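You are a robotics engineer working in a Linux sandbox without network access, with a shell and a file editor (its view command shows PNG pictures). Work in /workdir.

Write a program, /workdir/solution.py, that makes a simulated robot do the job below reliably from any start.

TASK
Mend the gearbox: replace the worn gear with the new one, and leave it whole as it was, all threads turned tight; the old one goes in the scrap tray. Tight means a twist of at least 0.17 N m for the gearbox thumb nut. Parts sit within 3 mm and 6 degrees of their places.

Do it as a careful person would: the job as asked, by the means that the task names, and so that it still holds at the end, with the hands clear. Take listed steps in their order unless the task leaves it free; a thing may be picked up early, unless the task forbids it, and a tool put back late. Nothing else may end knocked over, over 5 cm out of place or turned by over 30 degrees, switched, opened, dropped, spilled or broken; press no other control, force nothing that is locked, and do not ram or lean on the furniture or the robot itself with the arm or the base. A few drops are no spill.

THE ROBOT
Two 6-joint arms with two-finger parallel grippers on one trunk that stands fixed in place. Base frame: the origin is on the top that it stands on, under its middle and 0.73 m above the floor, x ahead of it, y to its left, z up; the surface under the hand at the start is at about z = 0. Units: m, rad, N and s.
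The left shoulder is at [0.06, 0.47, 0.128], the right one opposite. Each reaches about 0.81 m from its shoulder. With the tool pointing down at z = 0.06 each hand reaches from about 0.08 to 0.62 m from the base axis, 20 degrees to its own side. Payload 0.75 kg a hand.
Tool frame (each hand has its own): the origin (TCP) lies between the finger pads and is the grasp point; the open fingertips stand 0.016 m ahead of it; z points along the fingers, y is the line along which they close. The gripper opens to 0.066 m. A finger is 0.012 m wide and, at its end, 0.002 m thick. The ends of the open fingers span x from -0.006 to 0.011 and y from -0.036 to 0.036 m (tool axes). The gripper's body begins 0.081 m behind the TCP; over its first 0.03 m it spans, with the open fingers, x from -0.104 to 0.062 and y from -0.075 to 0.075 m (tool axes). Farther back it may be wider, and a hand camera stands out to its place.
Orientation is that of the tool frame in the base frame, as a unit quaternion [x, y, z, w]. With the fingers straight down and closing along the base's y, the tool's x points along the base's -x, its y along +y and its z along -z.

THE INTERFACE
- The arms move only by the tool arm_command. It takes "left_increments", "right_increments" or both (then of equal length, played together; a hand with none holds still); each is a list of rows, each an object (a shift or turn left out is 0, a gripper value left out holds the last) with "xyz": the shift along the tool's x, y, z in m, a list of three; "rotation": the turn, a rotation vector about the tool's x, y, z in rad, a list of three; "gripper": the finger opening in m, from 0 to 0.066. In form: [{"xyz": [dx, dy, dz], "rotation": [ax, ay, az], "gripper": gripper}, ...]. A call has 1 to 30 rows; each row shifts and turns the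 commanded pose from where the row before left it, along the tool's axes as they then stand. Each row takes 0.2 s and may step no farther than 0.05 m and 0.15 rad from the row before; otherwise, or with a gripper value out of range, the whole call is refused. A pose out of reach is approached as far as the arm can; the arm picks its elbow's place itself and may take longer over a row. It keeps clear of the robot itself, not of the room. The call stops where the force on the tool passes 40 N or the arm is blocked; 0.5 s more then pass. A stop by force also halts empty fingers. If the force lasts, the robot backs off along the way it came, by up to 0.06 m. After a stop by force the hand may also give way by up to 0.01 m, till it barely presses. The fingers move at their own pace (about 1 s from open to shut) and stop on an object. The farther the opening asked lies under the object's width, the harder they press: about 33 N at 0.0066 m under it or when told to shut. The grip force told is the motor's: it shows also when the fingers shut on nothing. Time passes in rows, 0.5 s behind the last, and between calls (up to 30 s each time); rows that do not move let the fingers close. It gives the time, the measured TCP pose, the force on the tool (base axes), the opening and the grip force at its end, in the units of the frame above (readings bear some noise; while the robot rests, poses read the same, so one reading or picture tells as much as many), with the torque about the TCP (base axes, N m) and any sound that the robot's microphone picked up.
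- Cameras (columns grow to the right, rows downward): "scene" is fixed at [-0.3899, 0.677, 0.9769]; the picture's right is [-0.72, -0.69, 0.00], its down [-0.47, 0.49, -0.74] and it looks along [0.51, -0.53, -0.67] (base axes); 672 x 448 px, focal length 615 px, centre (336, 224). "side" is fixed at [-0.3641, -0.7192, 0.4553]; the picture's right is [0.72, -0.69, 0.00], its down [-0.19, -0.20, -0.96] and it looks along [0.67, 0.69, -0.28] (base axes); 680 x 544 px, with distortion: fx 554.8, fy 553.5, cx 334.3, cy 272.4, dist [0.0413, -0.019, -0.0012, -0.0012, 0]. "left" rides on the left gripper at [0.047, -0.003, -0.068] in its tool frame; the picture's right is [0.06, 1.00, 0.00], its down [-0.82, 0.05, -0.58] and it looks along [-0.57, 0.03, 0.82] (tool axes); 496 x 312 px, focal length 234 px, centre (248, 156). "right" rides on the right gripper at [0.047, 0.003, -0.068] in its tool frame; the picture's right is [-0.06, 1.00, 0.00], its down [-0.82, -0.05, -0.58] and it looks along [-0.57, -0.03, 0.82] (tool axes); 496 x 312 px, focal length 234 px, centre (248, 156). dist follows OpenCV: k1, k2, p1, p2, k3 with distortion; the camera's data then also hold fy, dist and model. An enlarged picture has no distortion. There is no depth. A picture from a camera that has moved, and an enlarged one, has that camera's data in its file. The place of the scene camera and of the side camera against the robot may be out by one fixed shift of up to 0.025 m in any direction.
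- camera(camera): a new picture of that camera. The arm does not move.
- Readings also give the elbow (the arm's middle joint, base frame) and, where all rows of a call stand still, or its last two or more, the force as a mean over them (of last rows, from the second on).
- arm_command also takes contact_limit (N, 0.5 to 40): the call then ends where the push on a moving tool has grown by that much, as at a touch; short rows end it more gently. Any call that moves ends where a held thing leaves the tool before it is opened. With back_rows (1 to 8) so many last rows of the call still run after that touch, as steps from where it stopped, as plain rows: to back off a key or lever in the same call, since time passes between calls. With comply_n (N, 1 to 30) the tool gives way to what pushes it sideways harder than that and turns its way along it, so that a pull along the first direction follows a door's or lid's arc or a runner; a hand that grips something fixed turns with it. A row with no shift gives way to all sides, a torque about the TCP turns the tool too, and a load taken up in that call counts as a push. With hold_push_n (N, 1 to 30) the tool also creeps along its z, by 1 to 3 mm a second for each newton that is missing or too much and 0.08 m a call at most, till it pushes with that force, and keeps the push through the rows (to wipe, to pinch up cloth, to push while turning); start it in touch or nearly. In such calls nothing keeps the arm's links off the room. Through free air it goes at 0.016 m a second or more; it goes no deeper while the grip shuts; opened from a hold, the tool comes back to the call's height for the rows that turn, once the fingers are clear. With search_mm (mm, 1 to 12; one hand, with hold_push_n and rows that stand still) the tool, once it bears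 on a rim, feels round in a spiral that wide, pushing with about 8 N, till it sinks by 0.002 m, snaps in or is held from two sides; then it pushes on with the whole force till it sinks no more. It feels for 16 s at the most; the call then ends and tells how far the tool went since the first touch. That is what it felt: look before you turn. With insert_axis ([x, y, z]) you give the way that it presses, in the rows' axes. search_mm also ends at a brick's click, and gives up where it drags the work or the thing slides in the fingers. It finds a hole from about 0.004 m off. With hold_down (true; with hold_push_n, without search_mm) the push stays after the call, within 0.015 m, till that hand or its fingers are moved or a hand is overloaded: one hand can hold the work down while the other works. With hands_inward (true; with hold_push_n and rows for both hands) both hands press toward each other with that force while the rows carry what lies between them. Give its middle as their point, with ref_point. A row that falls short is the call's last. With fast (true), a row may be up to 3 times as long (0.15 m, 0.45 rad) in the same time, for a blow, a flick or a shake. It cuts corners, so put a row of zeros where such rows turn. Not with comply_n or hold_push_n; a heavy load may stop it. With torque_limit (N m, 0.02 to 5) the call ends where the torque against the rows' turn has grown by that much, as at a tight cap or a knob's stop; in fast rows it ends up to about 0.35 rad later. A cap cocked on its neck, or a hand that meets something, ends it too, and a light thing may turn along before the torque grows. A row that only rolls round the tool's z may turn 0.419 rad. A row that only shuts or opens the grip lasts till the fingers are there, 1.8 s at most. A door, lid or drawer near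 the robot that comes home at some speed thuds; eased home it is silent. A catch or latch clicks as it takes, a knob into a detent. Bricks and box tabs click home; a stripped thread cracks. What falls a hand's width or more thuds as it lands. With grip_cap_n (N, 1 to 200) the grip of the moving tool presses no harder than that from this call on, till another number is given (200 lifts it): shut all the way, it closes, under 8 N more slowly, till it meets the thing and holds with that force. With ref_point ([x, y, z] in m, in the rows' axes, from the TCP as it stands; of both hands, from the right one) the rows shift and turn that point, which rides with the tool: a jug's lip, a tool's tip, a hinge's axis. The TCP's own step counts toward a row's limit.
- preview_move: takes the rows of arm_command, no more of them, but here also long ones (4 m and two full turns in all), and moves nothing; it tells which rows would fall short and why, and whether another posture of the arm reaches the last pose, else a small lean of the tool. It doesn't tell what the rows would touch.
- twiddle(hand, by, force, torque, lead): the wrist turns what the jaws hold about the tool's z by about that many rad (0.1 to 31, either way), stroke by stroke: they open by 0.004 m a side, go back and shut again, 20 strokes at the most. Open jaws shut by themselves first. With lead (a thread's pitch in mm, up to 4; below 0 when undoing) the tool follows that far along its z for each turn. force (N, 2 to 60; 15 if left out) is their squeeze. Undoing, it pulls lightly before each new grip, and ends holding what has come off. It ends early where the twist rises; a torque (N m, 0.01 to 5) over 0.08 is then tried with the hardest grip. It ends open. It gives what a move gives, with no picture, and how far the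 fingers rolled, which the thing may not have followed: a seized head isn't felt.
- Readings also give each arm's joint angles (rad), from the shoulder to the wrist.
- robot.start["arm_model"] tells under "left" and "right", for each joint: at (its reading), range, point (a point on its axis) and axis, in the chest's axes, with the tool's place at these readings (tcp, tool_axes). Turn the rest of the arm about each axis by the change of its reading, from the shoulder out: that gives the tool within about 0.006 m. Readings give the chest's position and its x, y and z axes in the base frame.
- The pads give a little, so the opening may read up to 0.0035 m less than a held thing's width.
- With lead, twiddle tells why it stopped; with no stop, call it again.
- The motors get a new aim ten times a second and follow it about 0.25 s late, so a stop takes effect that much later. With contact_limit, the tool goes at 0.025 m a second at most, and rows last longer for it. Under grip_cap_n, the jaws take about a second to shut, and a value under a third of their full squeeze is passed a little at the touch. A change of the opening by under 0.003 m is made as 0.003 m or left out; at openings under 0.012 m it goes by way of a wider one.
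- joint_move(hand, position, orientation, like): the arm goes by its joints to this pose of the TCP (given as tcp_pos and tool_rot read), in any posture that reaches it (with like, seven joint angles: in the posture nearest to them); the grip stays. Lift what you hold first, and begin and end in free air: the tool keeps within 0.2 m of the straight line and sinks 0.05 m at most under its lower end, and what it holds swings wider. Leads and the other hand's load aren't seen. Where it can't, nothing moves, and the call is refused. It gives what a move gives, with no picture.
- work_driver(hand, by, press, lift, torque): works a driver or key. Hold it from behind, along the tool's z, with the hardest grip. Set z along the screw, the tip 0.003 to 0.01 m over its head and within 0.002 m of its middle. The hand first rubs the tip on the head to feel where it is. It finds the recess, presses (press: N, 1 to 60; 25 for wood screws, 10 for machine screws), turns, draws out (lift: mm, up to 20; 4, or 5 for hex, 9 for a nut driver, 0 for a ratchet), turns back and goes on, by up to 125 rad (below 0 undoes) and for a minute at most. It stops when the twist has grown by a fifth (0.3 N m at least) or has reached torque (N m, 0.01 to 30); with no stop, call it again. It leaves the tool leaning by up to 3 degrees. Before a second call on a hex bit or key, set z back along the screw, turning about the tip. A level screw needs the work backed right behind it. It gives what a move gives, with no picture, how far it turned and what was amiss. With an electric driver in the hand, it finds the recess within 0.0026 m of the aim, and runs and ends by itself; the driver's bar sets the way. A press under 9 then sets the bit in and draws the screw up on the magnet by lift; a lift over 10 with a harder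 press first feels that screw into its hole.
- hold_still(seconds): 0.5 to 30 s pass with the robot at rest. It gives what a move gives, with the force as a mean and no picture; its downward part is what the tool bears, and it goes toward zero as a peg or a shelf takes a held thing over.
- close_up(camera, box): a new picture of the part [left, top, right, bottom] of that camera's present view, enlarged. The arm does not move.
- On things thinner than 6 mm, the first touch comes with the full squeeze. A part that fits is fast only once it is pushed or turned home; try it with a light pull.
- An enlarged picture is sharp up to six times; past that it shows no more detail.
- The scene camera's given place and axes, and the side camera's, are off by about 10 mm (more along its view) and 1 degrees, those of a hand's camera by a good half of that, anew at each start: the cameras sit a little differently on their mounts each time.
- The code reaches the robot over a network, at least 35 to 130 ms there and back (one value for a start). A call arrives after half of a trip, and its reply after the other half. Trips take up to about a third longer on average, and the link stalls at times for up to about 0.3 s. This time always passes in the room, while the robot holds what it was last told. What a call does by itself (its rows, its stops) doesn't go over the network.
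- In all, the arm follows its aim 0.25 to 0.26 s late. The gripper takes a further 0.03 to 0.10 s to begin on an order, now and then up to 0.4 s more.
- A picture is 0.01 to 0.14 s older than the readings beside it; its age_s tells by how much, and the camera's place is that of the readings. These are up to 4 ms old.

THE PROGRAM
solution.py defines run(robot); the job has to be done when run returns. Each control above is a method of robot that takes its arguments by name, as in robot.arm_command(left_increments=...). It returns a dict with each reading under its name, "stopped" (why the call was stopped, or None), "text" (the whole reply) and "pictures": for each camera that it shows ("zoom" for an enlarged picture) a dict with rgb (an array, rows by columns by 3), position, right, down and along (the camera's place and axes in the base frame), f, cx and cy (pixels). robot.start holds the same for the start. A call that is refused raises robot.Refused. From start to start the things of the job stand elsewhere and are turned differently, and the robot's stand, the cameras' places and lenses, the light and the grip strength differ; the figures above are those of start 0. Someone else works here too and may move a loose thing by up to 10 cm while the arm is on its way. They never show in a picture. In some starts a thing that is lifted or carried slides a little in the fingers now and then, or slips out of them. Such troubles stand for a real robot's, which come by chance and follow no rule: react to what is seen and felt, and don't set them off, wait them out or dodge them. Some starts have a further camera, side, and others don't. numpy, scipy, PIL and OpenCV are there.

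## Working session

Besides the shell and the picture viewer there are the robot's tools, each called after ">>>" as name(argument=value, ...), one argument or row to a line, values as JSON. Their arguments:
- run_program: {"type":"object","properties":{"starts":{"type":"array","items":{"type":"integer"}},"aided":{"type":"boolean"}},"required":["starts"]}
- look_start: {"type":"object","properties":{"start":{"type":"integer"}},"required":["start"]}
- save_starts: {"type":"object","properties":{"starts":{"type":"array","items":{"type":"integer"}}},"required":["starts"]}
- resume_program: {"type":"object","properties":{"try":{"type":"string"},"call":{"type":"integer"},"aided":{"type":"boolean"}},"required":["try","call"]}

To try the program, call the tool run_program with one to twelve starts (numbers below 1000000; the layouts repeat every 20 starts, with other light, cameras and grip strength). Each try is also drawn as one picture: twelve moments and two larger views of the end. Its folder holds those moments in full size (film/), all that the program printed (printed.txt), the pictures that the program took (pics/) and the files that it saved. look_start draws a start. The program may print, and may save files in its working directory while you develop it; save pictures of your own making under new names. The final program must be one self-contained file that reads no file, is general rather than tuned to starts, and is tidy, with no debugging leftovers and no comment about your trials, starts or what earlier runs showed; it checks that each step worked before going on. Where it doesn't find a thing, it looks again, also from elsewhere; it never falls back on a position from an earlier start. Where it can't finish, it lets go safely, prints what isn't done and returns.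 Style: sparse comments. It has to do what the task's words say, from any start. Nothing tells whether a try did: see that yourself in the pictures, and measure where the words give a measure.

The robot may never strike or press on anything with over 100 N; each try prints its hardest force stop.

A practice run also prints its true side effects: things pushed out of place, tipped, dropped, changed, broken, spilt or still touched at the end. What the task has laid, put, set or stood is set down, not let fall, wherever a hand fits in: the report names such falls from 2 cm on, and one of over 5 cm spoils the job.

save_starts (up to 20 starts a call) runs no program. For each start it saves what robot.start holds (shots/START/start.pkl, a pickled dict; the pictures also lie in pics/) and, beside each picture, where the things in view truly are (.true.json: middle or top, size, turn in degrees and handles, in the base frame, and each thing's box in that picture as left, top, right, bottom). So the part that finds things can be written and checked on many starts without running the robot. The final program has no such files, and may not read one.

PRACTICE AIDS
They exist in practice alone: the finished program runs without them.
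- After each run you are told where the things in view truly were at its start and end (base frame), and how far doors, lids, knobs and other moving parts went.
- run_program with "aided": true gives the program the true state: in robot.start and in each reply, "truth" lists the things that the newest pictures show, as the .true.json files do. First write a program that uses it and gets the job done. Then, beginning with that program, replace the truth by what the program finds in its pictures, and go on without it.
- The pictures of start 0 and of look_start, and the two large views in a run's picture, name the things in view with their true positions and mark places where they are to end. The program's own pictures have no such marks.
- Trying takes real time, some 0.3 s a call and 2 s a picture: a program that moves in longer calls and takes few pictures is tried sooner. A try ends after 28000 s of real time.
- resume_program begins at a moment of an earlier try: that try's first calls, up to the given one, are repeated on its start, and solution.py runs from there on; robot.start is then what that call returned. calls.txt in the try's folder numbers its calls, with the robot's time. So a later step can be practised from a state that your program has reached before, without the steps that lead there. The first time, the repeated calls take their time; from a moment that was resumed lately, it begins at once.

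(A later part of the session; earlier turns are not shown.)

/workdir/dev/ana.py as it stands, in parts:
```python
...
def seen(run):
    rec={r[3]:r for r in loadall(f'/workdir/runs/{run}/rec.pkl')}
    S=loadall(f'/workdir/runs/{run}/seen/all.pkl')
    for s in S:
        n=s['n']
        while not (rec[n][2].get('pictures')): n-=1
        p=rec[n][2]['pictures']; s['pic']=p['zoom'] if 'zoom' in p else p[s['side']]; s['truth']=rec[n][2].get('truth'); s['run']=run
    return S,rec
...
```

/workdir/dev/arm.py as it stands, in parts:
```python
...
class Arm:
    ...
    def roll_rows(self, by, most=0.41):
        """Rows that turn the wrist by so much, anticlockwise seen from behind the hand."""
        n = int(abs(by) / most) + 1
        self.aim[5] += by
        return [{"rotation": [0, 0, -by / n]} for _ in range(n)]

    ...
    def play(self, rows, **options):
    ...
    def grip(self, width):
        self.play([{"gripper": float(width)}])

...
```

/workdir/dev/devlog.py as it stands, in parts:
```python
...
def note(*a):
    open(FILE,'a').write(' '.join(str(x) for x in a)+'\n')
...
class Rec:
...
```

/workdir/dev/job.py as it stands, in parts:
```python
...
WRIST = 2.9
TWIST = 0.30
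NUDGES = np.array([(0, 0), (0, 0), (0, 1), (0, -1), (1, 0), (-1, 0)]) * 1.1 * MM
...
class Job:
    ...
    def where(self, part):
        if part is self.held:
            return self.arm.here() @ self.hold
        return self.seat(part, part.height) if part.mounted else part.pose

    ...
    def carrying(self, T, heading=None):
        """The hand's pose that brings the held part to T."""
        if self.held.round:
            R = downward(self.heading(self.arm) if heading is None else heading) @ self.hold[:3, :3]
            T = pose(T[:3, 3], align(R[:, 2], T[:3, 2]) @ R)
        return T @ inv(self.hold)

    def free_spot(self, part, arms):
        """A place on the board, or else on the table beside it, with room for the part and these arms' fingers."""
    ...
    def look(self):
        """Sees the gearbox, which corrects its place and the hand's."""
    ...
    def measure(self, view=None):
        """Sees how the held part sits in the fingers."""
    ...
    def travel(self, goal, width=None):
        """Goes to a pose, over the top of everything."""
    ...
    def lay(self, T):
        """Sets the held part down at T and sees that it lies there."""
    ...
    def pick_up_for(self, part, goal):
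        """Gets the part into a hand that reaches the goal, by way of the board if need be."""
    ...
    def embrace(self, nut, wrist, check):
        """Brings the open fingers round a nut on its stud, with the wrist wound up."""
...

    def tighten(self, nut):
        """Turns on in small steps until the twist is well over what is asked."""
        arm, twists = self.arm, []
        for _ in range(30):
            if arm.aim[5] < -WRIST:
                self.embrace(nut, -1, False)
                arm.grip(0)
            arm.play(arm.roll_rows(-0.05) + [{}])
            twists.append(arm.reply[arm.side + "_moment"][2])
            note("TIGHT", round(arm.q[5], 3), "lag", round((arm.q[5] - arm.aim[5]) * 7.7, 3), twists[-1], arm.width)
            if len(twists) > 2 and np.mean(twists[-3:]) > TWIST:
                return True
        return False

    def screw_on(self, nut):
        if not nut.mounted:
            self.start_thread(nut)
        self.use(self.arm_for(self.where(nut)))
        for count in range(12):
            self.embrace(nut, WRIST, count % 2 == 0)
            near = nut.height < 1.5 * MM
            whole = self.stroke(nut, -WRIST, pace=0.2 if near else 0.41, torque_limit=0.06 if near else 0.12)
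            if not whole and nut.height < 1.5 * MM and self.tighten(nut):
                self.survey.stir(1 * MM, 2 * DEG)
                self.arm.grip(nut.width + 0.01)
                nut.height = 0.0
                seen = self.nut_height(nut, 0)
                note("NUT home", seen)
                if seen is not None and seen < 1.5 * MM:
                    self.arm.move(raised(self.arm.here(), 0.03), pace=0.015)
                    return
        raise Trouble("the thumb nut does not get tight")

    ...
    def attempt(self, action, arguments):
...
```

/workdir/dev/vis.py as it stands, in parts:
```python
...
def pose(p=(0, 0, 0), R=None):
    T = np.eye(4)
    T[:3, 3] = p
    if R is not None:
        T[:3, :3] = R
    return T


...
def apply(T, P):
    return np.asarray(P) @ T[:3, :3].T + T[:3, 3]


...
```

>>> run_program(
  starts=[28],
  aided=true,
)

```text
start 28: the program ran to its end; ended at 67 s after 64 calls; force stops 0; side effects: none; picture: runs/016_start28/film.png
truly, at the start (base frame, m): output gear middle [0.225, -0.101, 0.048], turned -90.0 degrees; new gear middle [0.341, -0.256, 0.019], turned 24.0 degrees; middle gear middle [0.225, -0.065, 0.058], turned -90.0 degrees; bearing bridge middle [0.225, -0.065, 0.077], turned -90.0 degrees; gearbox thumb nut middle [0.225, 0.023, 0.089], turned -90.0 degrees; gearbox thumb nut middle [0.225, -0.153, 0.089], turned -90.0 degrees; worn gear middle [0.225, -0.029, 0.053], turned -90.0 degrees; scrap top [0.225, 0.113, 0.013], turned -90.0 degrees; gearbox case middle [0.25, -0.065, 0.049], turned -90.0 degrees; gearbox board middle [0.26, -0.065, 0.005], turned -90.0 degrees; gearbox leaflet middle [0.532, -0.063, 0.133], turned -91.0 degrees; scrap tray middle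 [0.225, 0.113, 0.02], turned -90.0 degrees; dust cloth middle [0.401, 0.324, 0.001], its own corners [[0.268, 0.46, 0.002], [0.264, 0.2, 0.001], [0.527, 0.193, 0.001], [0.53, 0.453, 0.002]], 100% lying open
truly, at the end (base frame, m): output gear middle [0.23, -0.097, 0.048], turned -89.0 degrees; new gear middle [0.344, -0.252, 0.019], turned 24.0 degrees; middle gear middle [0.23, -0.061, 0.058], turned -89.0 degrees; bearing bridge middle [0.23, -0.061, 0.077], turned -89.0 degrees; gearbox thumb nut middle [0.229, 0.027, 0.089], turned -89.0 degrees; gearbox thumb nut middle [0.231, -0.149, 0.089], turned -126.0 degrees; worn gear middle [0.229, -0.025, 0.053], turned -89.0 degrees; scrap top [0.228, 0.117, 0.013], turned -90.0 degrees; gearbox case middle [0.255, -0.061, 0.049], turned -89.0 degrees; gearbox board middle [0.263, -0.061, 0.005], turned -90.0 degrees; dust cloth middle [0.401, 0.324, 0.001], its own corners [[0.268, 0.46, 0.002], [0.264, 0.2, 0.001], [0.527, 0.193, 0.001], [0.53, 0.453, 0.002]], 100% lying open; scrap tray middle [0.228, 0.117, 0.02], turned -90.0 degrees; gearbox leaflet middle [0.532, -0.063, 0.133], turned -91.0 degrees
```

```bash
cd /workdir; cut -c1-220 runs/016_start28/log.txt | grep -v -E "went|settle"
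```

```text
scene gearbox [ 0.2015 -0.0452] 0.6974860070824063
hand gearbox [ 0.2249 -0.069 ] 0.6312427882629822
 look 006 r 12.3 0.71 343 surprise [-4.1  3.5 -4.3 -0.8 -2.4  0.1] at [-48.7 -84.8 179. ] G [224.9 -69.   -3.8] m [0. 0. 0. 0.]
 look 008 r 18.3 0.84 319 surprise [-0.7 -3.5  1.  -0.3  0.3  0.1] at [  0.3 -87.4 125.7] G [227.8 -71.7  -3.7] m [ 0.1 -0.  -0.1  0. ]
 look 010 r 20.4 0.79 142 surprise [ 0.5 -0.1  0.4 -0.  -0.1  0.7] at [  0.2 -91.2 126.5] G [226.8 -70.9  -1.5] m [ 0.1 -0.3  0.   0. ]
 look 012 r 22.4 0.85 213 surprise [ 0.   0.1  0.1 -0.2  0.2 -0.7] at [ -0.4 -91.5 127. ] G [227.  -70.6  -1.5] m [ 0.5 -0.4  0.   0. ]
 look 015 r 25.9 0.86 197 surprise [-0.1  0.4  0.1 -0.   0.1  0.4] at [  0.8 -87.5  99.2] G [227.  -70.8  -1.6] m [ 0.4 -0.3  0.1  0.1]
 see  015_thumb r 25.9 0.47 91 col 1.00 moved [ 0.4 -0.3  0.1 -0.   0.1  0. ] at [ 225.1 -158.9   80.9] tilt 0.1 [([0.225, 0.023, 0.089], 0), ([0.225, -0.153, 0.089], 0)]
NUT 0.0 seen -0.13
TIGHT 0.934 lag 0.012 [0.18, 0.0, 0.08] 0.0225 33.1 []
TIGHT 0.897 lag 0.114 [-0.13, -0.15, 0.25] 0.0225 33.0 []
TIGHT 0.845 lag 0.101 [-0.27, 0.21, 0.27] 0.0225 32.8 []
TIGHT 0.801 lag 0.146 [-0.24, 0.16, 0.26] 0.0225 33.0 []
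[('bearing bridge', [0.225, -0.065, 0.077], -90.0), ('gearbox thumb nut', [0.225, 0.023, 0.089], -90.0), ('gearbox thumb nut', [0.225, -0.153, 0.089], -100.0)]
TIGHT 0.751 lag 0.146 [0.12, -0.38, 0.25] 0.0225 32.8 []
TIGHT 0.698 lag 0.123 [0.27, -0.18, 0.25] 0.0225 32.7 []
TIGHT 0.655 lag 0.175 [-0.05, 0.12, 0.35] 0.0225 32.9 []
TIGHT 0.609 lag 0.206 [-0.1, -0.08, 0.35] 0.0225 33.3 []
[('bearing bridge', [0.225, -0.065, 0.077], -90.0), ('gearbox thumb nut', [0.225, 0.023, 0.089], -90.0), ('gearbox thumb nut', [0.225, -0.153, 0.089], -111.0)]
TIGHT 0.55 lag 0.141 [-0.08, 0.17, 0.28] 0.0227 32.5 []
TIGHT 0.514 lag 0.25 [-0.18, 0.03, 0.44] 0.0227 33.2 []
TIGHT 0.463 lag 0.236 [-0.08, -0.01, 0.43] 0.0229 33.5 []
TIGHT 0.412 lag 0.231 [0.1, -0.04, 0.44] 0.0229 33.1 []
[('bearing bridge', [0.225, -0.065, 0.077], -90.0), ('gearbox thumb nut', [0.225, 0.023, 0.089], -90.0), ('gearbox thumb nut', [0.225, -0.153, 0.089], -116.0)]
TIGHT 0.362 lag 0.234 [0.1, 0.09, 0.47] 0.023 32.9 []
TIGHT 0.317 lag 0.27 [0.06, 0.1, 0.43] 0.023 33.3 []
TIGHT 0.26 lag 0.215 [0.02, 0.1, 0.35] 0.0229 33.4 []
TIGHT 0.209 lag 0.208 [0.09, 0.09, 0.28] 0.0227 33.0 []
[('bearing bridge', [0.225, -0.065, 0.077], -90.0), ('gearbox thumb nut', [0.225, 0.023, 0.089], -90.0), ('gearbox thumb nut', [0.225, -0.153, 0.089], -118.0)]
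TIGHT 0.157 lag 0.196 [-0.16, 0.1, 0.35] 0.0227 33.2 []
TIGHT 0.112 lag 0.232 [-0.12, 0.27, 0.46] 0.0227 32.8 []
TIGHT 0.054 lag 0.173 [-0.03, 0.18, 0.34] 0.0221 33.4 []
TIGHT 0.017 lag 0.272 [0.02, 0.38, 0.5] 0.0221 33.1 []
[('bearing bridge', [0.226, -0.063, 0.077], -90.0), ('gearbox thumb nut', [0.226, 0.025, 0.089], -90.0), ('gearbox thumb nut', [0.225, -0.151, 0.089], -119.0)]
TIGHT -0.041 lag 0.206 [-0.03, 0.1, 0.42] 0.022 33.0 []
TIGHT -0.099 lag 0.149 [0.05, 0.14, 0.33] 0.0218 33.5 []
TIGHT -0.141 lag 0.207 [-0.19, 0.21, 0.39] 0.0214 33.1 []
TIGHT -0.188 lag 0.231 [-0.07, 0.18, 0.44] 0.0216 33.0 []
[('bearing bridge', [0.226, -0.062, 0.077], -90.0), ('gearbox thumb nut', [0.227, 0.026, 0.089], -90.0), ('gearbox thumb nut', [0.226, -0.15, 0.089], -121.0)]
TIGHT -0.228 lag 0.31 [0.08, -0.13, 0.49] 0.0216 32.8 []
TIGHT -0.271 lag 0.361 [0.08, -0.16, 0.53] 0.0216 32.9 []
TIGHT -0.355 lag 0.101 [-0.15, 0.14, 0.15] 0.0212 33.0 []
TIGHT -0.394 lag 0.186 [-0.11, 0.04, 0.33] 0.0211 33.1 []
[('bearing bridge', [0.227, -0.062, 0.077], -90.0), ('gearbox thumb nut', [0.227, 0.026, 0.089], -90.0), ('gearbox thumb nut', [0.227, -0.15, 0.089], -126.0)]
TIGHT -0.435 lag 0.255 [-0.15, 0.03, 0.47] 0.0209 32.6 []
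TIGHT -0.492 lag 0.198 [-0.33, 0.04, 0.36] 0.0205 32.2 []
TIGHT -0.554 lag 0.11 [0.02, 0.07, 0.24] 0.02 32.5 []
TIGHT -0.606 lag 0.091 [-0.17, 0.05, 0.23] 0.0196 32.5 []
[('bearing bridge', [0.228, -0.061, 0.077], -90.0), ('gearbox thumb nut', [0.228, 0.027, 0.089], -90.0), ('gearbox thumb nut', [0.228, -0.149, 0.089], -126.0)]
TIGHT -0.646 lag 0.169 [-0.01, 0.1, 0.31] 0.0194 32.9 []
TIGHT -0.708 lag 0.079 [-0.09, 0.2, 0.13] 0.0187 32.7 []
TIGHT -0.753 lag 0.117 [-0.02, 0.05, 0.21] 0.0184 33.1 []
TIGHT -0.816 lag 0.013 [-0.22, 0.14, 0.06] 0.0176 33.0 []
[('bearing bridge', [0.23, -0.061, 0.077], -89.0), ('gearbox thumb nut', [0.229, 0.027, 0.089], -89.0), ('gearbox thumb nut', [0.231, -0.149, 0.089], -126.0)]
```

```bash
cd /workdir && python3 - <<'E'
p='dev/job.py'; s=open(p).read()
a=s.index("    def tighten(self, nut):"); b=s.index("    def screw_on(self, nut):")
s=s[:a]+'''    def inch(self):
        """Turns the wrist clockwise by a small step and tells the twist that it takes."""
        arm = self.arm
        arm.play(arm.roll_rows(-0.05) + [{}])
        note("TIGHT", round(arm.q[5], 3), arm.reply[arm.side + "_moment"][2], arm.width)
        return arm.reply[arm.side + "_moment"][2]

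    def tighten(self, nut):
        """Turns on until the twist, less the wrist's own friction, is well over what is asked."""
        self.embrace(nut, 1.2, False)
        friction = np.mean([self.inch() for _ in range(5)][1:])
        self.arm.grip(0)
        width, twists = self.arm.width, []
        for _ in range(32):
            twists.append(self.inch() - friction)
            twist = np.mean(twists[-3:])
            slipping = self.arm.width < width - 0.8 * MM or (len(twists) > 7 and twist < np.mean(twists[-8:-5]) + 0.02)
            if len(twists) > 2 and twist > TWIST * (1.2 if slipping else 1.5):
                return True
            if self.arm.width < width - 1.2 * MM:
                break
        return False

'''+s[b:]
s=s.replace("TWIST = 0.30","TWIST = 0.17")
open(p,'w').write(s)
E
cat > solution.py <<'E'
import sys
sys.path.insert(0,'/workdir/dev')
from job import *
from devlog import Rec
def run(robot):
    J=Job(Rec(robot))
    def trial():
        J.pick_up_for(J.new,J.where(J.new))
        J.measure()
        s=np.sign(J.arm.shoulder[1])
        J.travel(J.carrying(pose(apply(J.survey.case,[0.02,.04*s,.115]))))
        J.measure(J.look())
        J.lay(J.free_spot(J.new,[J.arm]))
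    try:
        J.attempt(J.survey_bench,())
        for k in range(2): J.attempt(trial,())
    except LookupError as e: print(e)
E
```

```text
(no output)
```

>>> run_program(
  starts=[42,56,46,51,53,55,59,50],
  aided=true,
)

```text
start 42: the program ran to its end; ended at 119 s after 80 calls; force stops 0; side effects: none; picture: runs/017_start42/film.png
truly, at the start (base frame, m): output gear middle [0.175, -0.151, 0.048], turned -90.0 degrees; new gear middle [0.267, -0.354, 0.015], turned -6.0 degrees; middle gear middle [0.175, -0.115, 0.058], turned -90.0 degrees; bearing bridge middle [0.175, -0.115, 0.077], turned -90.0 degrees; gearbox thumb nut middle [0.175, -0.027, 0.089], turned -90.0 degrees; gearbox thumb nut middle [0.175, -0.203, 0.089], turned -90.0 degrees; worn gear middle [0.175, -0.079, 0.053], turned -90.0 degrees; scrap top [0.175, 0.063, 0.013], turned -90.0 degrees; scrap tray middle [0.175, 0.063, 0.02], turned -90.0 degrees; gearbox case middle [0.2, -0.115, 0.049], turned -90.0 degrees; gearbox leaflet middle [0.481, -0.131, 0.133], turned -88.0 degrees; gearbox board middle [0.21, -0.115, 0.005], turned -90.0 degrees; dust cloth middle [0.351, 0.274, 0.001], its own corners [[0.218, 0.41, 0.002], [0.214, 0.15, 0.001], [0.477, 0.143, 0.001], [0.48, 0.403, 0.002]], 100% lying open
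truly, at the end (base frame, m): output gear middle [0.175, -0.151, 0.048], turned -90.0 degrees; new gear middle [0.215, -0.263, 0.019], turned -8.0 degrees; middle gear middle [0.175, -0.115, 0.058], turned -90.0 degrees; bearing bridge middle [0.175, -0.115, 0.077], turned -90.0 degrees; gearbox thumb nut middle [0.175, -0.027, 0.089], turned -90.0 degrees; gearbox thumb nut middle [0.175, -0.203, 0.089], turned -90.0 degrees; worn gear middle [0.175, -0.079, 0.053], turned -90.0 degrees; scrap top [0.175, 0.063, 0.013], turned -90.0 degrees; gearbox case middle [0.2, -0.115, 0.049], turned -90.0 degrees; gearbox board middle [0.21, -0.115, 0.005], turned -90.0 degrees; dust cloth middle [0.351, 0.274, 0.001], its own corners [[0.218, 0.41, 0.002], [0.214, 0.15, 0.001], [0.477, 0.143, 0.001], [0.48, 0.403, 0.002]], 100% lying open; gearbox leaflet middle [0.481, -0.131, 0.133], turned -88.0 degrees; scrap tray middle [0.175, 0.063, 0.02], turned -90.0 degrees

start 56: the program ran to its end; ended at 88 s after 51 calls; force stops 0; side effects: none; picture: runs/017_start56/film.png
truly, at the start (base frame, m): output gear middle [0.175, -0.051, 0.048], turned -90.0 degrees; new gear middle [0.25, -0.247, 0.016], turned -90.0 degrees; middle gear middle [0.175, -0.015, 0.058], turned -90.0 degrees; bearing bridge middle [0.175, -0.015, 0.077], turned -90.0 degrees; gearbox thumb nut middle [0.175, 0.073, 0.089], turned -90.0 degrees; gearbox thumb nut middle [0.175, -0.103, 0.089], turned -90.0 degrees; worn gear middle [0.175, 0.021, 0.053], turned -90.0 degrees; scrap top [0.175, 0.163, 0.013], turned -90.0 degrees; gearbox leaflet middle [0.478, -0.004, 0.133], turned -91.0 degrees; gearbox case middle [0.2, -0.015, 0.049], turned -90.0 degrees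; gearbox board middle [0.21, -0.015, 0.005], turned -90.0 degrees; scrap tray middle [0.175, 0.163, 0.02], turned -90.0 degrees; dust cloth middle [0.351, 0.374, 0.001], its own corners [[0.218, 0.51, 0.002], [0.214, 0.25, 0.001], [0.477, 0.243, 0.001], [0.48, 0.503, 0.002]], 100% lying open
truly, at the end (base frame, m): output gear middle [0.175, -0.051, 0.048], turned -90.0 degrees; new gear middle [0.238, -0.285, 0.01], turned -90.0 degrees; middle gear middle [0.175, -0.015, 0.058], turned -90.0 degrees; bearing bridge middle [0.175, -0.015, 0.077], turned -90.0 degrees; gearbox thumb nut middle [0.175, 0.073, 0.089], turned -90.0 degrees; gearbox thumb nut middle [0.175, -0.103, 0.089], turned -90.0 degrees; worn gear middle [0.175, 0.021, 0.053], turned -90.0 degrees; scrap top [0.175, 0.163, 0.013], turned -90.0 degrees; dust cloth middle [0.351, 0.374, 0.001], its own corners [[0.218, 0.51, 0.002], [0.214, 0.25, 0.001], [0.477, 0.243, 0.001], [0.48, 0.503, 0.002]], 100% lying open; gearbox board middle [0.21, -0.015, 0.005], turned -90.0 degrees; gearbox case middle [0.2, -0.015, 0.049], turned -90.0 degrees; gearbox leaflet middle [0.478, -0.004, 0.133], turned -91.0 degrees; scrap tray middle [0.175, 0.163, 0.02], turned -90.0 degrees

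start 46: the program ran to its end; ended at 86 s after 52 calls; force stops 0; side effects: none; picture: runs/017_start46/film.png
truly, at the start (base frame, m): output gear middle [0.325, -0.101, 0.048], turned -90.0 degrees; new gear middle [0.341, -0.283, 0.019], turned 45.0 degrees; middle gear middle [0.325, -0.065, 0.058], turned -90.0 degrees; bearing bridge middle [0.325, -0.065, 0.077], turned -90.0 degrees; gearbox thumb nut middle [0.325, 0.023, 0.089], turned -90.0 degrees; gearbox thumb nut middle [0.325, -0.153, 0.089], turned -90.0 degrees; worn gear middle [0.325, -0.029, 0.053], turned -90.0 degrees; scrap top [0.325, 0.113, 0.013], turned -90.0 degrees; scrap tray middle [0.325, 0.113, 0.02], turned -90.0 degrees; gearbox case middle [0.35, -0.065, 0.049], turned -90.0 degrees; gearbox board middle [0.36, -0.065, 0.005], turned -90.0 degrees; gearbox leaflet middle [0.625, -0.057, 0.133], turned -90.0 degrees; dust cloth middle [0.501, 0.324, 0.001], its own corners [[0.368, 0.46, 0.002], [0.364, 0.2, 0.001], [0.627, 0.193, 0.001], [0.63, 0.453, 0.002]], 100% lying open
truly, at the end (base frame, m): output gear middle [0.325, -0.101, 0.048], turned -90.0 degrees; new gear middle [0.36, -0.228, 0.019], turned 45.0 degrees; middle gear middle [0.325, -0.065, 0.058], turned -90.0 degrees; bearing bridge middle [0.325, -0.065, 0.077], turned -90.0 degrees; gearbox thumb nut middle [0.325, 0.023, 0.089], turned -90.0 degrees; gearbox thumb nut middle [0.325, -0.153, 0.089], turned -90.0 degrees; worn gear middle [0.325, -0.029, 0.053], turned -90.0 degrees; scrap top [0.325, 0.113, 0.013], turned -90.0 degrees; gearbox case middle [0.35, -0.065, 0.049], turned -90.0 degrees; gearbox board middle [0.36, -0.065, 0.005], turned -90.0 degrees;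 dust cloth middle [0.501, 0.324, 0.001], its own corners [[0.368, 0.46, 0.002], [0.364, 0.2, 0.001], [0.627, 0.193, 0.001], [0.63, 0.453, 0.002]], 100% lying open; gearbox leaflet middle [0.625, -0.057, 0.133], turned -90.0 degrees; scrap tray middle [0.325, 0.113, 0.02], turned -90.0 degrees

start 51: the program ran to its end; ended at 84 s after 50 calls; force stops 0; side effects: none; picture: runs/017_start51/film.png
truly, at the start (base frame, m): output gear middle [0.275, -0.201, 0.048], turned -90.0 degrees; new gear middle [0.424, -0.291, 0.019], turned 83.0 degrees; middle gear middle [0.275, -0.165, 0.058], turned -90.0 degrees; bearing bridge middle [0.275, -0.165, 0.077], turned -90.0 degrees; gearbox thumb nut middle [0.275, -0.077, 0.089], turned -90.0 degrees; gearbox thumb nut middle [0.275, -0.253, 0.089], turned -90.0 degrees; worn gear middle [0.275, -0.129, 0.053], turned -90.0 degrees; scrap top [0.275, 0.013, 0.013], turned -90.0 degrees; dust cloth middle [0.451, 0.224, 0.001], its own corners [[0.318, 0.36, 0.002], [0.314, 0.1, 0.001], [0.577, 0.093, 0.001], [0.58, 0.353, 0.002]], 100% lying open; gearbox case middle [0.3, -0.165, 0.049], turned -90.0 degrees; gearbox board middle [0.31, -0.165, 0.005], turned -90.0 degrees; gearbox leaflet middle [0.579, -0.2, 0.133], turned -88.0 degrees; scrap tray middle [0.275, 0.013, 0.02], turned -90.0 degrees
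truly, at the end (base frame, m): output gear middle [0.275, -0.201, 0.048], turned -90.0 degrees; new gear middle [0.375, -0.284, 0.019], turned 83.0 degrees; middle gear middle [0.275, -0.165, 0.058], turned -90.0 degrees; bearing bridge middle [0.275, -0.165, 0.077], turned -90.0 degrees; gearbox thumb nut middle [0.275, -0.077, 0.089], turned -90.0 degrees; gearbox thumb nut middle [0.275, -0.253, 0.089], turned -90.0 degrees; worn gear middle [0.275, -0.129, 0.053], turned -90.0 degrees; scrap top [0.275, 0.013, 0.013], turned -90.0 degrees; gearbox board middle [0.31, -0.165, 0.005], turned -90.0 degrees; gearbox case middle [0.3, -0.165, 0.049], turned -90.0 degrees; gearbox leaflet middle [0.579, -0.2, 0.133], turned -88.0 degrees; dust cloth middle [0.451, 0.224, 0.001], its own corners [[0.318, 0.36, 0.002], [0.314, 0.1, 0.001], [0.577, 0.093, 0.001], [0.58, 0.353, 0.002]], 100% lying open; scrap tray middle [0.275, 0.013, 0.02], turned -90.0 degrees

start 53: the program ran to its end; ended at 82 s after 51 calls; force stops 0; side effects: none; picture: runs/017_start53/film.png
truly, at the start (base frame, m): output gear middle [0.175, -0.101, 0.048], turned -90.0 degrees; new gear middle [0.305, -0.162, 0.019], turned -110.0 degrees; middle gear middle [0.175, -0.065, 0.058], turned -90.0 degrees; bearing bridge middle [0.175, -0.065, 0.077], turned -90.0 degrees; gearbox thumb nut middle [0.175, 0.023, 0.089], turned -90.0 degrees; gearbox thumb nut middle [0.175, -0.153, 0.089], turned -90.0 degrees; worn gear middle [0.175, -0.029, 0.053], turned -90.0 degrees; scrap top [0.175, 0.113, 0.013], turned -90.0 degrees; gearbox leaflet middle [0.48, -0.063, 0.133], turned -91.0 degrees; scrap tray middle [0.175, 0.113, 0.02], turned -90.0 degrees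; gearbox case middle [0.2, -0.065, 0.049], turned -90.0 degrees; gearbox board middle [0.21, -0.065, 0.005], turned -90.0 degrees; dust cloth middle [0.351, 0.324, 0.001], its own corners [[0.218, 0.46, 0.002], [0.214, 0.2, 0.001], [0.477, 0.193, 0.001], [0.48, 0.453, 0.002]], 100% lying open
truly, at the end (base frame, m): output gear middle [0.175, -0.101, 0.048], turned -90.0 degrees; new gear middle [0.275, -0.144, 0.019], turned -110.0 degrees; middle gear middle [0.175, -0.065, 0.058], turned -90.0 degrees; bearing bridge middle [0.175, -0.065, 0.077], turned -90.0 degrees; gearbox thumb nut middle [0.175, 0.023, 0.089], turned -90.0 degrees; gearbox thumb nut middle [0.175, -0.153, 0.089], turned -90.0 degrees; worn gear middle [0.175, -0.029, 0.053], turned -90.0 degrees; scrap top [0.175, 0.113, 0.013], turned -90.0 degrees; gearbox board middle [0.21, -0.065, 0.005], turned -90.0 degrees; gearbox case middle [0.2, -0.065, 0.049], turned -90.0 degrees; gearbox leaflet middle [0.48, -0.063, 0.133], turned -91.0 degrees; dust cloth middle [0.351, 0.324, 0.001], its own corners [[0.218, 0.46, 0.002], [0.214, 0.2, 0.001], [0.477, 0.193, 0.001], [0.48, 0.453, 0.002]], 100% lying open; scrap tray middle [0.175, 0.113, 0.02], turned -90.0 degrees

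start 55: the program ran to its end; ended at 85 s after 51 calls; force stops 0; side effects: none; picture: runs/017_start55/film.png
truly, at the start (base frame, m): output gear middle [0.325, -0.051, 0.048], turned -90.0 degrees; new gear middle [0.445, -0.183, 0.019], turned 161.0 degrees; middle gear middle [0.325, -0.015, 0.058], turned -90.0 degrees; bearing bridge middle [0.325, -0.015, 0.077], turned -90.0 degrees; gearbox thumb nut middle [0.325, 0.073, 0.089], turned -90.0 degrees; gearbox thumb nut middle [0.325, -0.103, 0.089], turned -90.0 degrees; worn gear middle [0.325, 0.021, 0.053], turned -90.0 degrees; scrap top [0.325, 0.163, 0.013], turned -90.0 degrees; scrap tray middle [0.325, 0.163, 0.02], turned -90.0 degrees; gearbox case middle [0.35, -0.015, 0.049], turned -90.0 degrees; gearbox board middle [0.36, -0.015, 0.005], turned -90.0 degrees; dust cloth middle [0.501, 0.374, 0.001], its own corners [[0.368, 0.51, 0.002], [0.364, 0.25, 0.001], [0.627, 0.243, 0.001], [0.63, 0.503, 0.002]], 100% lying open; gearbox leaflet middle [0.632, -0.03, 0.133], turned -89.0 degrees
truly, at the end (base frame, m): output gear middle [0.325, -0.051, 0.048], turned -90.0 degrees; new gear middle [0.345, -0.174, 0.019], turned 162.0 degrees; middle gear middle [0.325, -0.015, 0.058], turned -90.0 degrees; bearing bridge middle [0.325, -0.015, 0.077], turned -90.0 degrees; gearbox thumb nut middle [0.325, 0.073, 0.089], turned -90.0 degrees; gearbox thumb nut middle [0.325, -0.103, 0.089], turned -90.0 degrees; worn gear middle [0.325, 0.021, 0.053], turned -90.0 degrees; scrap top [0.325, 0.163, 0.013], turned -90.0 degrees; gearbox case middle [0.35, -0.015, 0.049], turned -90.0 degrees; gearbox board middle [0.36, -0.015, 0.005], turned -90.0 degrees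; dust cloth middle [0.501, 0.374, 0.001], its own corners [[0.368, 0.51, 0.002], [0.364, 0.25, 0.001], [0.627, 0.243, 0.001], [0.63, 0.503, 0.002]], 100% lying open; gearbox leaflet middle [0.632, -0.03, 0.133], turned -89.0 degrees; scrap tray middle [0.325, 0.163, 0.02], turned -90.0 degrees

start 59: the program ran to its end; ended at 154 s after 84 calls; force stops 0; side effects: none; picture: runs/017_start59/film.png
truly, at the start (base frame, m): output gear middle [0.275, -0.001, 0.048], turned -90.0 degrees; new gear middle [0.414, -0.144, 0.019], turned -44.0 degrees; middle gear middle [0.275, 0.035, 0.058], turned -90.0 degrees; bearing bridge middle [0.275, 0.035, 0.077], turned -90.0 degrees; gearbox thumb nut middle [0.275, 0.123, 0.089], turned -90.0 degrees; gearbox thumb nut middle [0.275, -0.053, 0.089], turned -90.0 degrees; worn gear middle [0.275, 0.071, 0.053], turned -90.0 degrees; scrap top [0.275, 0.213, 0.013], turned -90.0 degrees; gearbox case middle [0.3, 0.035, 0.049], turned -90.0 degrees; scrap tray middle [0.275, 0.213, 0.02], turned -90.0 degrees; gearbox board middle [0.31, 0.035, 0.005], turned -90.0 degrees; gearbox leaflet middle [0.575, 0.029, 0.133], turned -91.0 degrees; dust cloth middle [0.451, 0.424, 0.001], its own corners [[0.318, 0.56, 0.002], [0.314, 0.3, 0.001], [0.577, 0.293, 0.001], [0.58, 0.553, 0.002]], 100% lying open
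truly, at the end (base frame, m): output gear middle [0.325, -0.009, 0.048], turned -80.0 degrees; new gear middle [0.283, -0.133, 0.019], turned -35.0 degrees; middle gear middle [0.318, 0.026, 0.058], turned -80.0 degrees; bearing bridge middle [0.319, 0.026, 0.077], turned -80.0 degrees; gearbox thumb nut middle [0.303, 0.113, 0.089], turned -80.0 degrees; gearbox thumb nut middle [0.334, -0.061, 0.089], turned -80.0 degrees; worn gear middle [0.312, 0.061, 0.053], turned -80.0 degrees; scrap top [0.3, 0.207, 0.013], turned -89.0 degrees; gearbox case middle [0.343, 0.03, 0.049], turned -80.0 degrees; gearbox board middle [0.338, 0.03, 0.005], turned -89.0 degrees; dust cloth middle [0.451, 0.424, 0.001], its own corners [[0.318, 0.56, 0.002], [0.314, 0.3, 0.001], [0.577, 0.293, 0.001], [0.58, 0.553, 0.002]], 100% lying open; scrap tray middle [0.3, 0.207, 0.02], turned -89.0 degrees; gearbox leaflet middle [0.585, 0.031, 0.133], turned -89.0 degrees
Trying again: something is in the way of the new gear
Trying again: the gearbox is not where it was
Trying again: something is in the way of the new gear
Trying again: something is in the way of the new gear

start 50: the program ran to its end; ended at 95 s after 56 calls; force stops 0; side effects: none; picture: runs/017_start50/film.png
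truly, at the start (base frame, m): output gear middle [0.325, -0.001, 0.048], turned -90.0 degrees; new gear middle [0.474, -0.16, 0.019], turned -100.0 degrees; middle gear middle [0.325, 0.035, 0.058], turned -90.0 degrees; bearing bridge middle [0.325, 0.035, 0.077], turned -90.0 degrees; gearbox thumb nut middle [0.325, 0.123, 0.089], turned -90.0 degrees; gearbox thumb nut middle [0.325, -0.053, 0.089], turned -90.0 degrees; worn gear middle [0.325, 0.071, 0.053], turned -90.0 degrees; scrap top [0.325, 0.213, 0.013], turned -90.0 degrees; gearbox case middle [0.35, 0.035, 0.049], turned -90.0 degrees; gearbox board middle [0.36, 0.035, 0.005], turned -90.0 degrees; scrap tray middle [0.325, 0.213, 0.02], turned -90.0 degrees; dust cloth middle [0.501, 0.424, 0.001], its own corners [[0.368, 0.56, 0.002], [0.364, 0.3, 0.001], [0.627, 0.293, 0.001], [0.63, 0.553, 0.002]], 100% lying open; gearbox leaflet middle [0.636, 0.058, 0.133], turned -90.0 degrees
truly, at the end (base frame, m): output gear middle [0.325, -0.001, 0.048], turned -90.0 degrees; new gear middle [0.228, -0.086, 0.019], turned -101.0 degrees; middle gear middle [0.325, 0.035, 0.058], turned -90.0 degrees; bearing bridge middle [0.325, 0.035, 0.077], turned -90.0 degrees; gearbox thumb nut middle [0.325, 0.123, 0.089], turned -90.0 degrees; gearbox thumb nut middle [0.325, -0.053, 0.089], turned -90.0 degrees; worn gear middle [0.325, 0.071, 0.053], turned -90.0 degrees; scrap top [0.325, 0.213, 0.013], turned -90.0 degrees; gearbox case middle [0.35, 0.035, 0.049], turned -90.0 degrees; gearbox board middle [0.36, 0.035, 0.005], turned -90.0 degrees; dust cloth middle [0.501, 0.424, 0.001], its own corners [[0.368, 0.56, 0.002], [0.364, 0.3, 0.001], [0.627, 0.293, 0.001], [0.63, 0.553, 0.002]],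 100% lying open; scrap tray middle [0.325, 0.213, 0.02], turned -90.0 degrees; gearbox leaflet middle [0.636, 0.058, 0.133], turned -90.0 degrees
```

```bash
cd /workdir; grep -v -E "went|settle" runs/017_start59/log.txt | sed -e 's/  */ /g' | cut -c1-190 | head -40; echo; grep -v -E "went|settle" runs/017_start42/log.txt | sed -e 's/  */ /g' | cut -c1-190 | head -20
```

```text
scene gearbox [0.2759 0.0424] 0.40092641922955696
hand gearbox [0.2688 0.0387] 0.547449284125308
 look 006 l 12.3 0.59 286 surprise [-0.1 2.1 -5.8 -1.8 -0.4 -0. ] at [ 49.3 -99.2 176.4] G [268.8 38.7 175.7] m [0. 0. 0. 0.]
candidates scrap tray [([0.274, 0.213], 1.46), ([0.253, 0.215], 1.15), ([0.272, 0.192], 0.89)]
 look 009 l 23.5 0.66 216 surprise [12.9 0. -0.1 0.2 -0.3 0.2] at [ 86.7 -256.4 181.2] G [268.9 37.3 175.7] m [-0.1 -0. -0. 0. ]
candidates scrap tray [([0.274, 0.213], 1.74), ([0.295, 0.213], 0.89), ([0.253, 0.221], 0.83)]
 see 009_scrap l 23.5 0.73 148 col 0.55 moved [-2.1 1.2 6.1 -0.7 0.7 -0. ] at [276. 212.7 2.9] tilt 1.0 [([0.275, 0.213, 0.02], 0)]
candidates new gear [([0.41, -0.135], 1.58), ([0.555, 0.083], 1.09), ([0.574, 0.163], 1.01)]
 look 013 r 33.6 0.68 37 surprise [-6.6 8.6 2.2 -0.6 3.4 -1.9] at [-61. 247. 180.] G [272. 37.4 179.2] m [0. 0. 0. 0.]
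candidates new gear [([0.414, -0.14], 1.7), ([0.532, -0.118], 1.01), ([0.573, 0.124], 0.89)]
 see 014_new r 33.6 0.77 147 col 1.00 moved [ 1. -0. -3.4 1. -0.2 2.7] at [ 413.4 -140.4 12.5] tilt 1.1 [([0.414, -0.144, 0.019], 0)]
 see 016_new r 39.4 0.75 144 col 1.00 moved [-1.6 1.7 0.9 0.5 0.9 -0.4] at [ 411.4 -138.6 11.5] tilt 1.1 [([0.414, -0.144, 0.019], 0)]
 see 018_new r 41.9 0.60 87 col 0.80 moved [-0.6 0.8 0. 0.6 0.7 -0.3] at [ 410.4 -137.7 11.5] tilt 0.9 [([0.414, -0.144, 0.019], 0)]
GRIP new gear 47.4 0.0173 [-0.5 0.3 0.2 -1.4 -3.9 -1.6]
 see 024_new r 48.8 0.61 73 col 0.63 moved [ 0.6 0. -0. 0.4 0.6 0. ] at [ 409.5 -138.4 18.6] tilt 1.1 [([0.413, -0.144, 0.026], 1)]
 look 026 r 53.3 0.69 60 surprise [ 7.4 -1.6 -0.8 -0.7 0.7 0.6] at [ 24.4 -32.4 140.6] G [275.3 36.3 179.6] m [-0. -0.1 0. -0. ]
 see 027_new r 53.3 0.55 66 col 0.67 moved [ 0.5 -0. -0.1 0.1 -0.2 0.1] at [256.4 65.8 114.8] tilt 0.2 [([0.258, 0.059, 0.124], 1)]
 see 029_new r 58.3 0.63 76 col 0.60 moved [-0.1 -0. 0.1 -0. 0.2 0.6] at [ 184.1 -104.4 30.4] tilt 0.7 [([0.184, -0.11, 0.038], 2)]
LAY new gear 60.6 [ 0.183 -0.103 0.009] short 1.6 [-0.2 -3.1 7.2]
 see 033_new r 63.3 0.75 138 col 1.00 moved [-1.1 -0.1 -0. -0.8 -0.3 0.6] at [ 185.4 -100.8 10.7] tilt 0.7 [([0.186, -0.107, 0.019], 0)]
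 see 035_new r 64.9 0.75 142 col 1.00 moved [-0.4 -0.2 -0.2 -0.3 -0.7 0.1] at [ 185.6 -100.6 10.9] tilt 0.7 [([0.186, -0.107, 0.019], 0)]
 see 037_new r 67.3 0.70 101 col 0.81 moved [ 0.7 0.6 0.2 -0.4 -0.7 -0.3] at [ 185.1 -101.6 10.6] tilt 0.8 [([0.186, -0.107, 0.019], 0)]
GRIP new gear 70.2 0.0173 [ 0.1 -0.5 -0.1 2.8 -0.1 1.9]
 see 041_new r 71.7 0.64 75 col 0.69 moved [-0.4 0.3 -0.3 -0.3 -0.8 -0.1] at [ 186.3 -101.2 21.6] tilt 0.6 [([0.187, -0.107, 0.029], 0)]
 look 043 r 75.5 0.55 59 surprise [-0.3 2.3 -1.7 -3.4 -0.1 -0.5] at [ 22.3 -28.6 121.5] G [273.4 36.3 179.7] m [-0.5 -0.1 0.1 -0.1]
 see 044_new r 75.5 0.58 69 col 0.71 moved [ 0.5 0.2 2.6 -0. 1.6 0.9] at [250.2 62.9 92.2] tilt 5.7 [([0.252, 0.057, 0.102], 4)]
 see 046_new r 82.3 0.07 9 col 0.84 moved [ 1.3 0.1 0.1 -0.1 1.5 -3.3] at [353.8 -39.4 136.8] tilt 52.5 [([0.348, -0.043, 0.135], 31)]
 see 047_new r 82.3 0.35 39 col 0.84 moved [ -6.9 -0.5 -1.2 1.3 -23. 0.8] at [346.9 -38. 132.3] tilt 33.9 [([0.348, -0.043, 0.136], 30)]
LAY new gear 91.5 [ 0.172 -0.095 0.009] short 13.3 [-0.8 -4.1 -1.1]
TROUBLE 91.5 something is in the way of the new gear
 see 051_new r 94.7 0.58 65 col 0.66 moved [-0.7 0.3 3.3 -0.6 2.2 -0.4] at [208.2 -31.2 138.4] tilt 5.5 [([0.208, -0.039, 0.146], 6)]
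 look 053 r 97.4 0.07 12 surprise [-0.1 -1. 0.4 0. -0.1 0.1] at [ 32.8 8.6 139.4] G [272.8 34.6 179.6] m [-0.5 -0.2 0.2 -0.2]
TROUBLE 97.4 the gearbox is not where it was
scene gearbox [0.3565 0.0196] 0.18968428160565692
hand gearbox [0.3196 0.0239] 0.7262235689808133
 look 058 r 105.6 0.73 244 surprise [ 1.5 -10.4 -0.6 2.7 0.5 -0. ] at [ 11.5 -87.2 223.3] G [319.6 23.9 9.7] m [-0.5 -0.2 0.2 -0.2]
 see 059_new r 105.6 0.74 82 col 0.74 moved [-0.1 0.1 -0.2 -0.4 0.4 -0.2] at [350.7 -53.2 194.5] tilt 24.6 [([0.35, -0.061, 0.202], 25)]
 look 061 r 112.4 0.82 104 surprise [ 0.6 -0.7 -1.3 0.5 -0.3 0.5] at [ 10.9 -51.7 113.4] G [318.2 31. 9.8] m [-0.3 -0.1 0.3 -0.2]
 see 062_new r 112.4 0.69 77 col 0.75 moved [-0.3 -0.1 -0.4 0.1 -0.9 -0. ] at [338.5 -21.1 81.6] tilt 0.4 [([0.339, -0.026, 0.091], 0)]
 see 064_new r 117.9 0.40 43 col 0.79 moved [-1. -0. 0.3 -0.1 -2. 0.1] at [ 454. -133.5 118.3] tilt 31.9 [([0.454, -0.137, 0.121], 30)]

scene gearbox [ 0.1771 -0.1047] 0.5330584211455328
hand gearbox [ 0.1774 -0.1024] 0.736648275753602
 look 006 r 13.1 0.82 394 surprise [ 1.2 7.8 -3. -1.6 0.3 0. ] at [ -1.9 -108. 178.3] G [ 177.4 -102.4 -3.2] m [0. 0. 0. 0.]
candidates scrap tray [([0.181, 0.072], 1.56), ([0.16, 0.074], 0.8), ([0.229, -0.428], 0.75)]
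 look 010 l 28.4 0.72 330 surprise [21.4 8.7 -3.7 1. 0.1 -1.4] at [-23.4 288.3 180. ] G [ 176.3 -108.6 -3.3] m [0. 0. 0. 0.]
candidates scrap tray [([0.175, 0.062], 1.93), ([0.176, 0.083], 1.09), ([0.196, 0.069], 1.05)]
 see 010_scrap l 28.4 0.82 117 col 0.89 moved [ 1.2 -1.8 3.1 1.8 -1.2 0.5] at [173.1 63.1 5.8] tilt 2.2 [([0.175, 0.063, 0.02], 0)]
candidates new gear [([0.377, -0.032], 1.01), ([-0.049, -0.351], 0.95), ([0.264, -0.344], 0.9)]
 look 014 r 38.9 0.62 78 surprise [-3.6 1.4 -3. -0.2 -0.7 -0.2] at [143.9 -5.8 180.2] G [ 169.8 -111.5 -1.4] m [-0.2 -0. -0. -0. ]
candidates new gear [([0.373, 0.093], 0.79), ([0.361, 0.208], 0.75), ([0.389, 0.05], 0.73)]
 see 015_new r 38.9 0.05 8 col 0.97 moved [-6.2 2.1 5.5 -5. 1.5 2.2] at [375.1 99.1 3.4] tilt 5.2 [([0.267, -0.354, 0.015], 16)]
 see 016_new r 38.9 0.08 10 col 0.93 moved [-2.1 1. -0.3 -2. -5.5 -0.5] at [361.7 210.6 9.3] tilt 5.8 [([0.267, -0.354, 0.015], 16)]
 see 017_new r 38.9 0.08 15 col 0.96 moved [ 0.3 -0.5 -2.1 -4.3 -0.7 -3.8] at [389.6 49.5 11.1] tilt 4.4 [([0.267, -0.354, 0.015], 16)]
 look 019 r 42.5 0.65 66 surprise [-1.2 0. -0.3 -0.1 -0.6 -0. ] at [147.5 24.7 178.3] G [ 169.8 -111.5 -1.6] m [-0.5 0. -0. 0. ]
candidates new gear [([0.339, 0.211], 0.83), ([0.376, 0.095], 0.81), ([0.224, -0.041], 0.79)]
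 see 020_new r 42.5 0.07 6 col 0.99 moved [ 1.9 0.1 -3.9 -4.6 -0.8 0.2] at [337.4 210. 12.9] tilt 4.7 [([0.267, -0.354, 0.015], 16)]
 see 021_new r 42.5 0.04 7 col 0.97 moved [ 3.4 -0.4 -1.9 -1.3 2. 0.1] at [374. 92.4 11. ] tilt 2.4 [([0.267, -0.354, 0.015], 16)]
 see 022_new r 42.5 0.04 5 col 0.92 moved [-0.5 3.3 5.9 2.3 8.2 2.8] at [221.9 -38.4 3. ] tilt 8.5 [([0.267, -0.354, 0.015], 16)]
 look 024 r 46.9 0.53 95 surprise [-1.5 -1.7 1.5 0.6 0.8 0.3] at [ 132.8 -138.4 179.2] G [ 170. -111.6 -1.5] m [-0.7 0. -0. 0. ]
candidates new gear [([0.224, -0.053], 0.79), ([0.367, -0.316], 0.75), ([0.146, -0.104], 0.73)]
```

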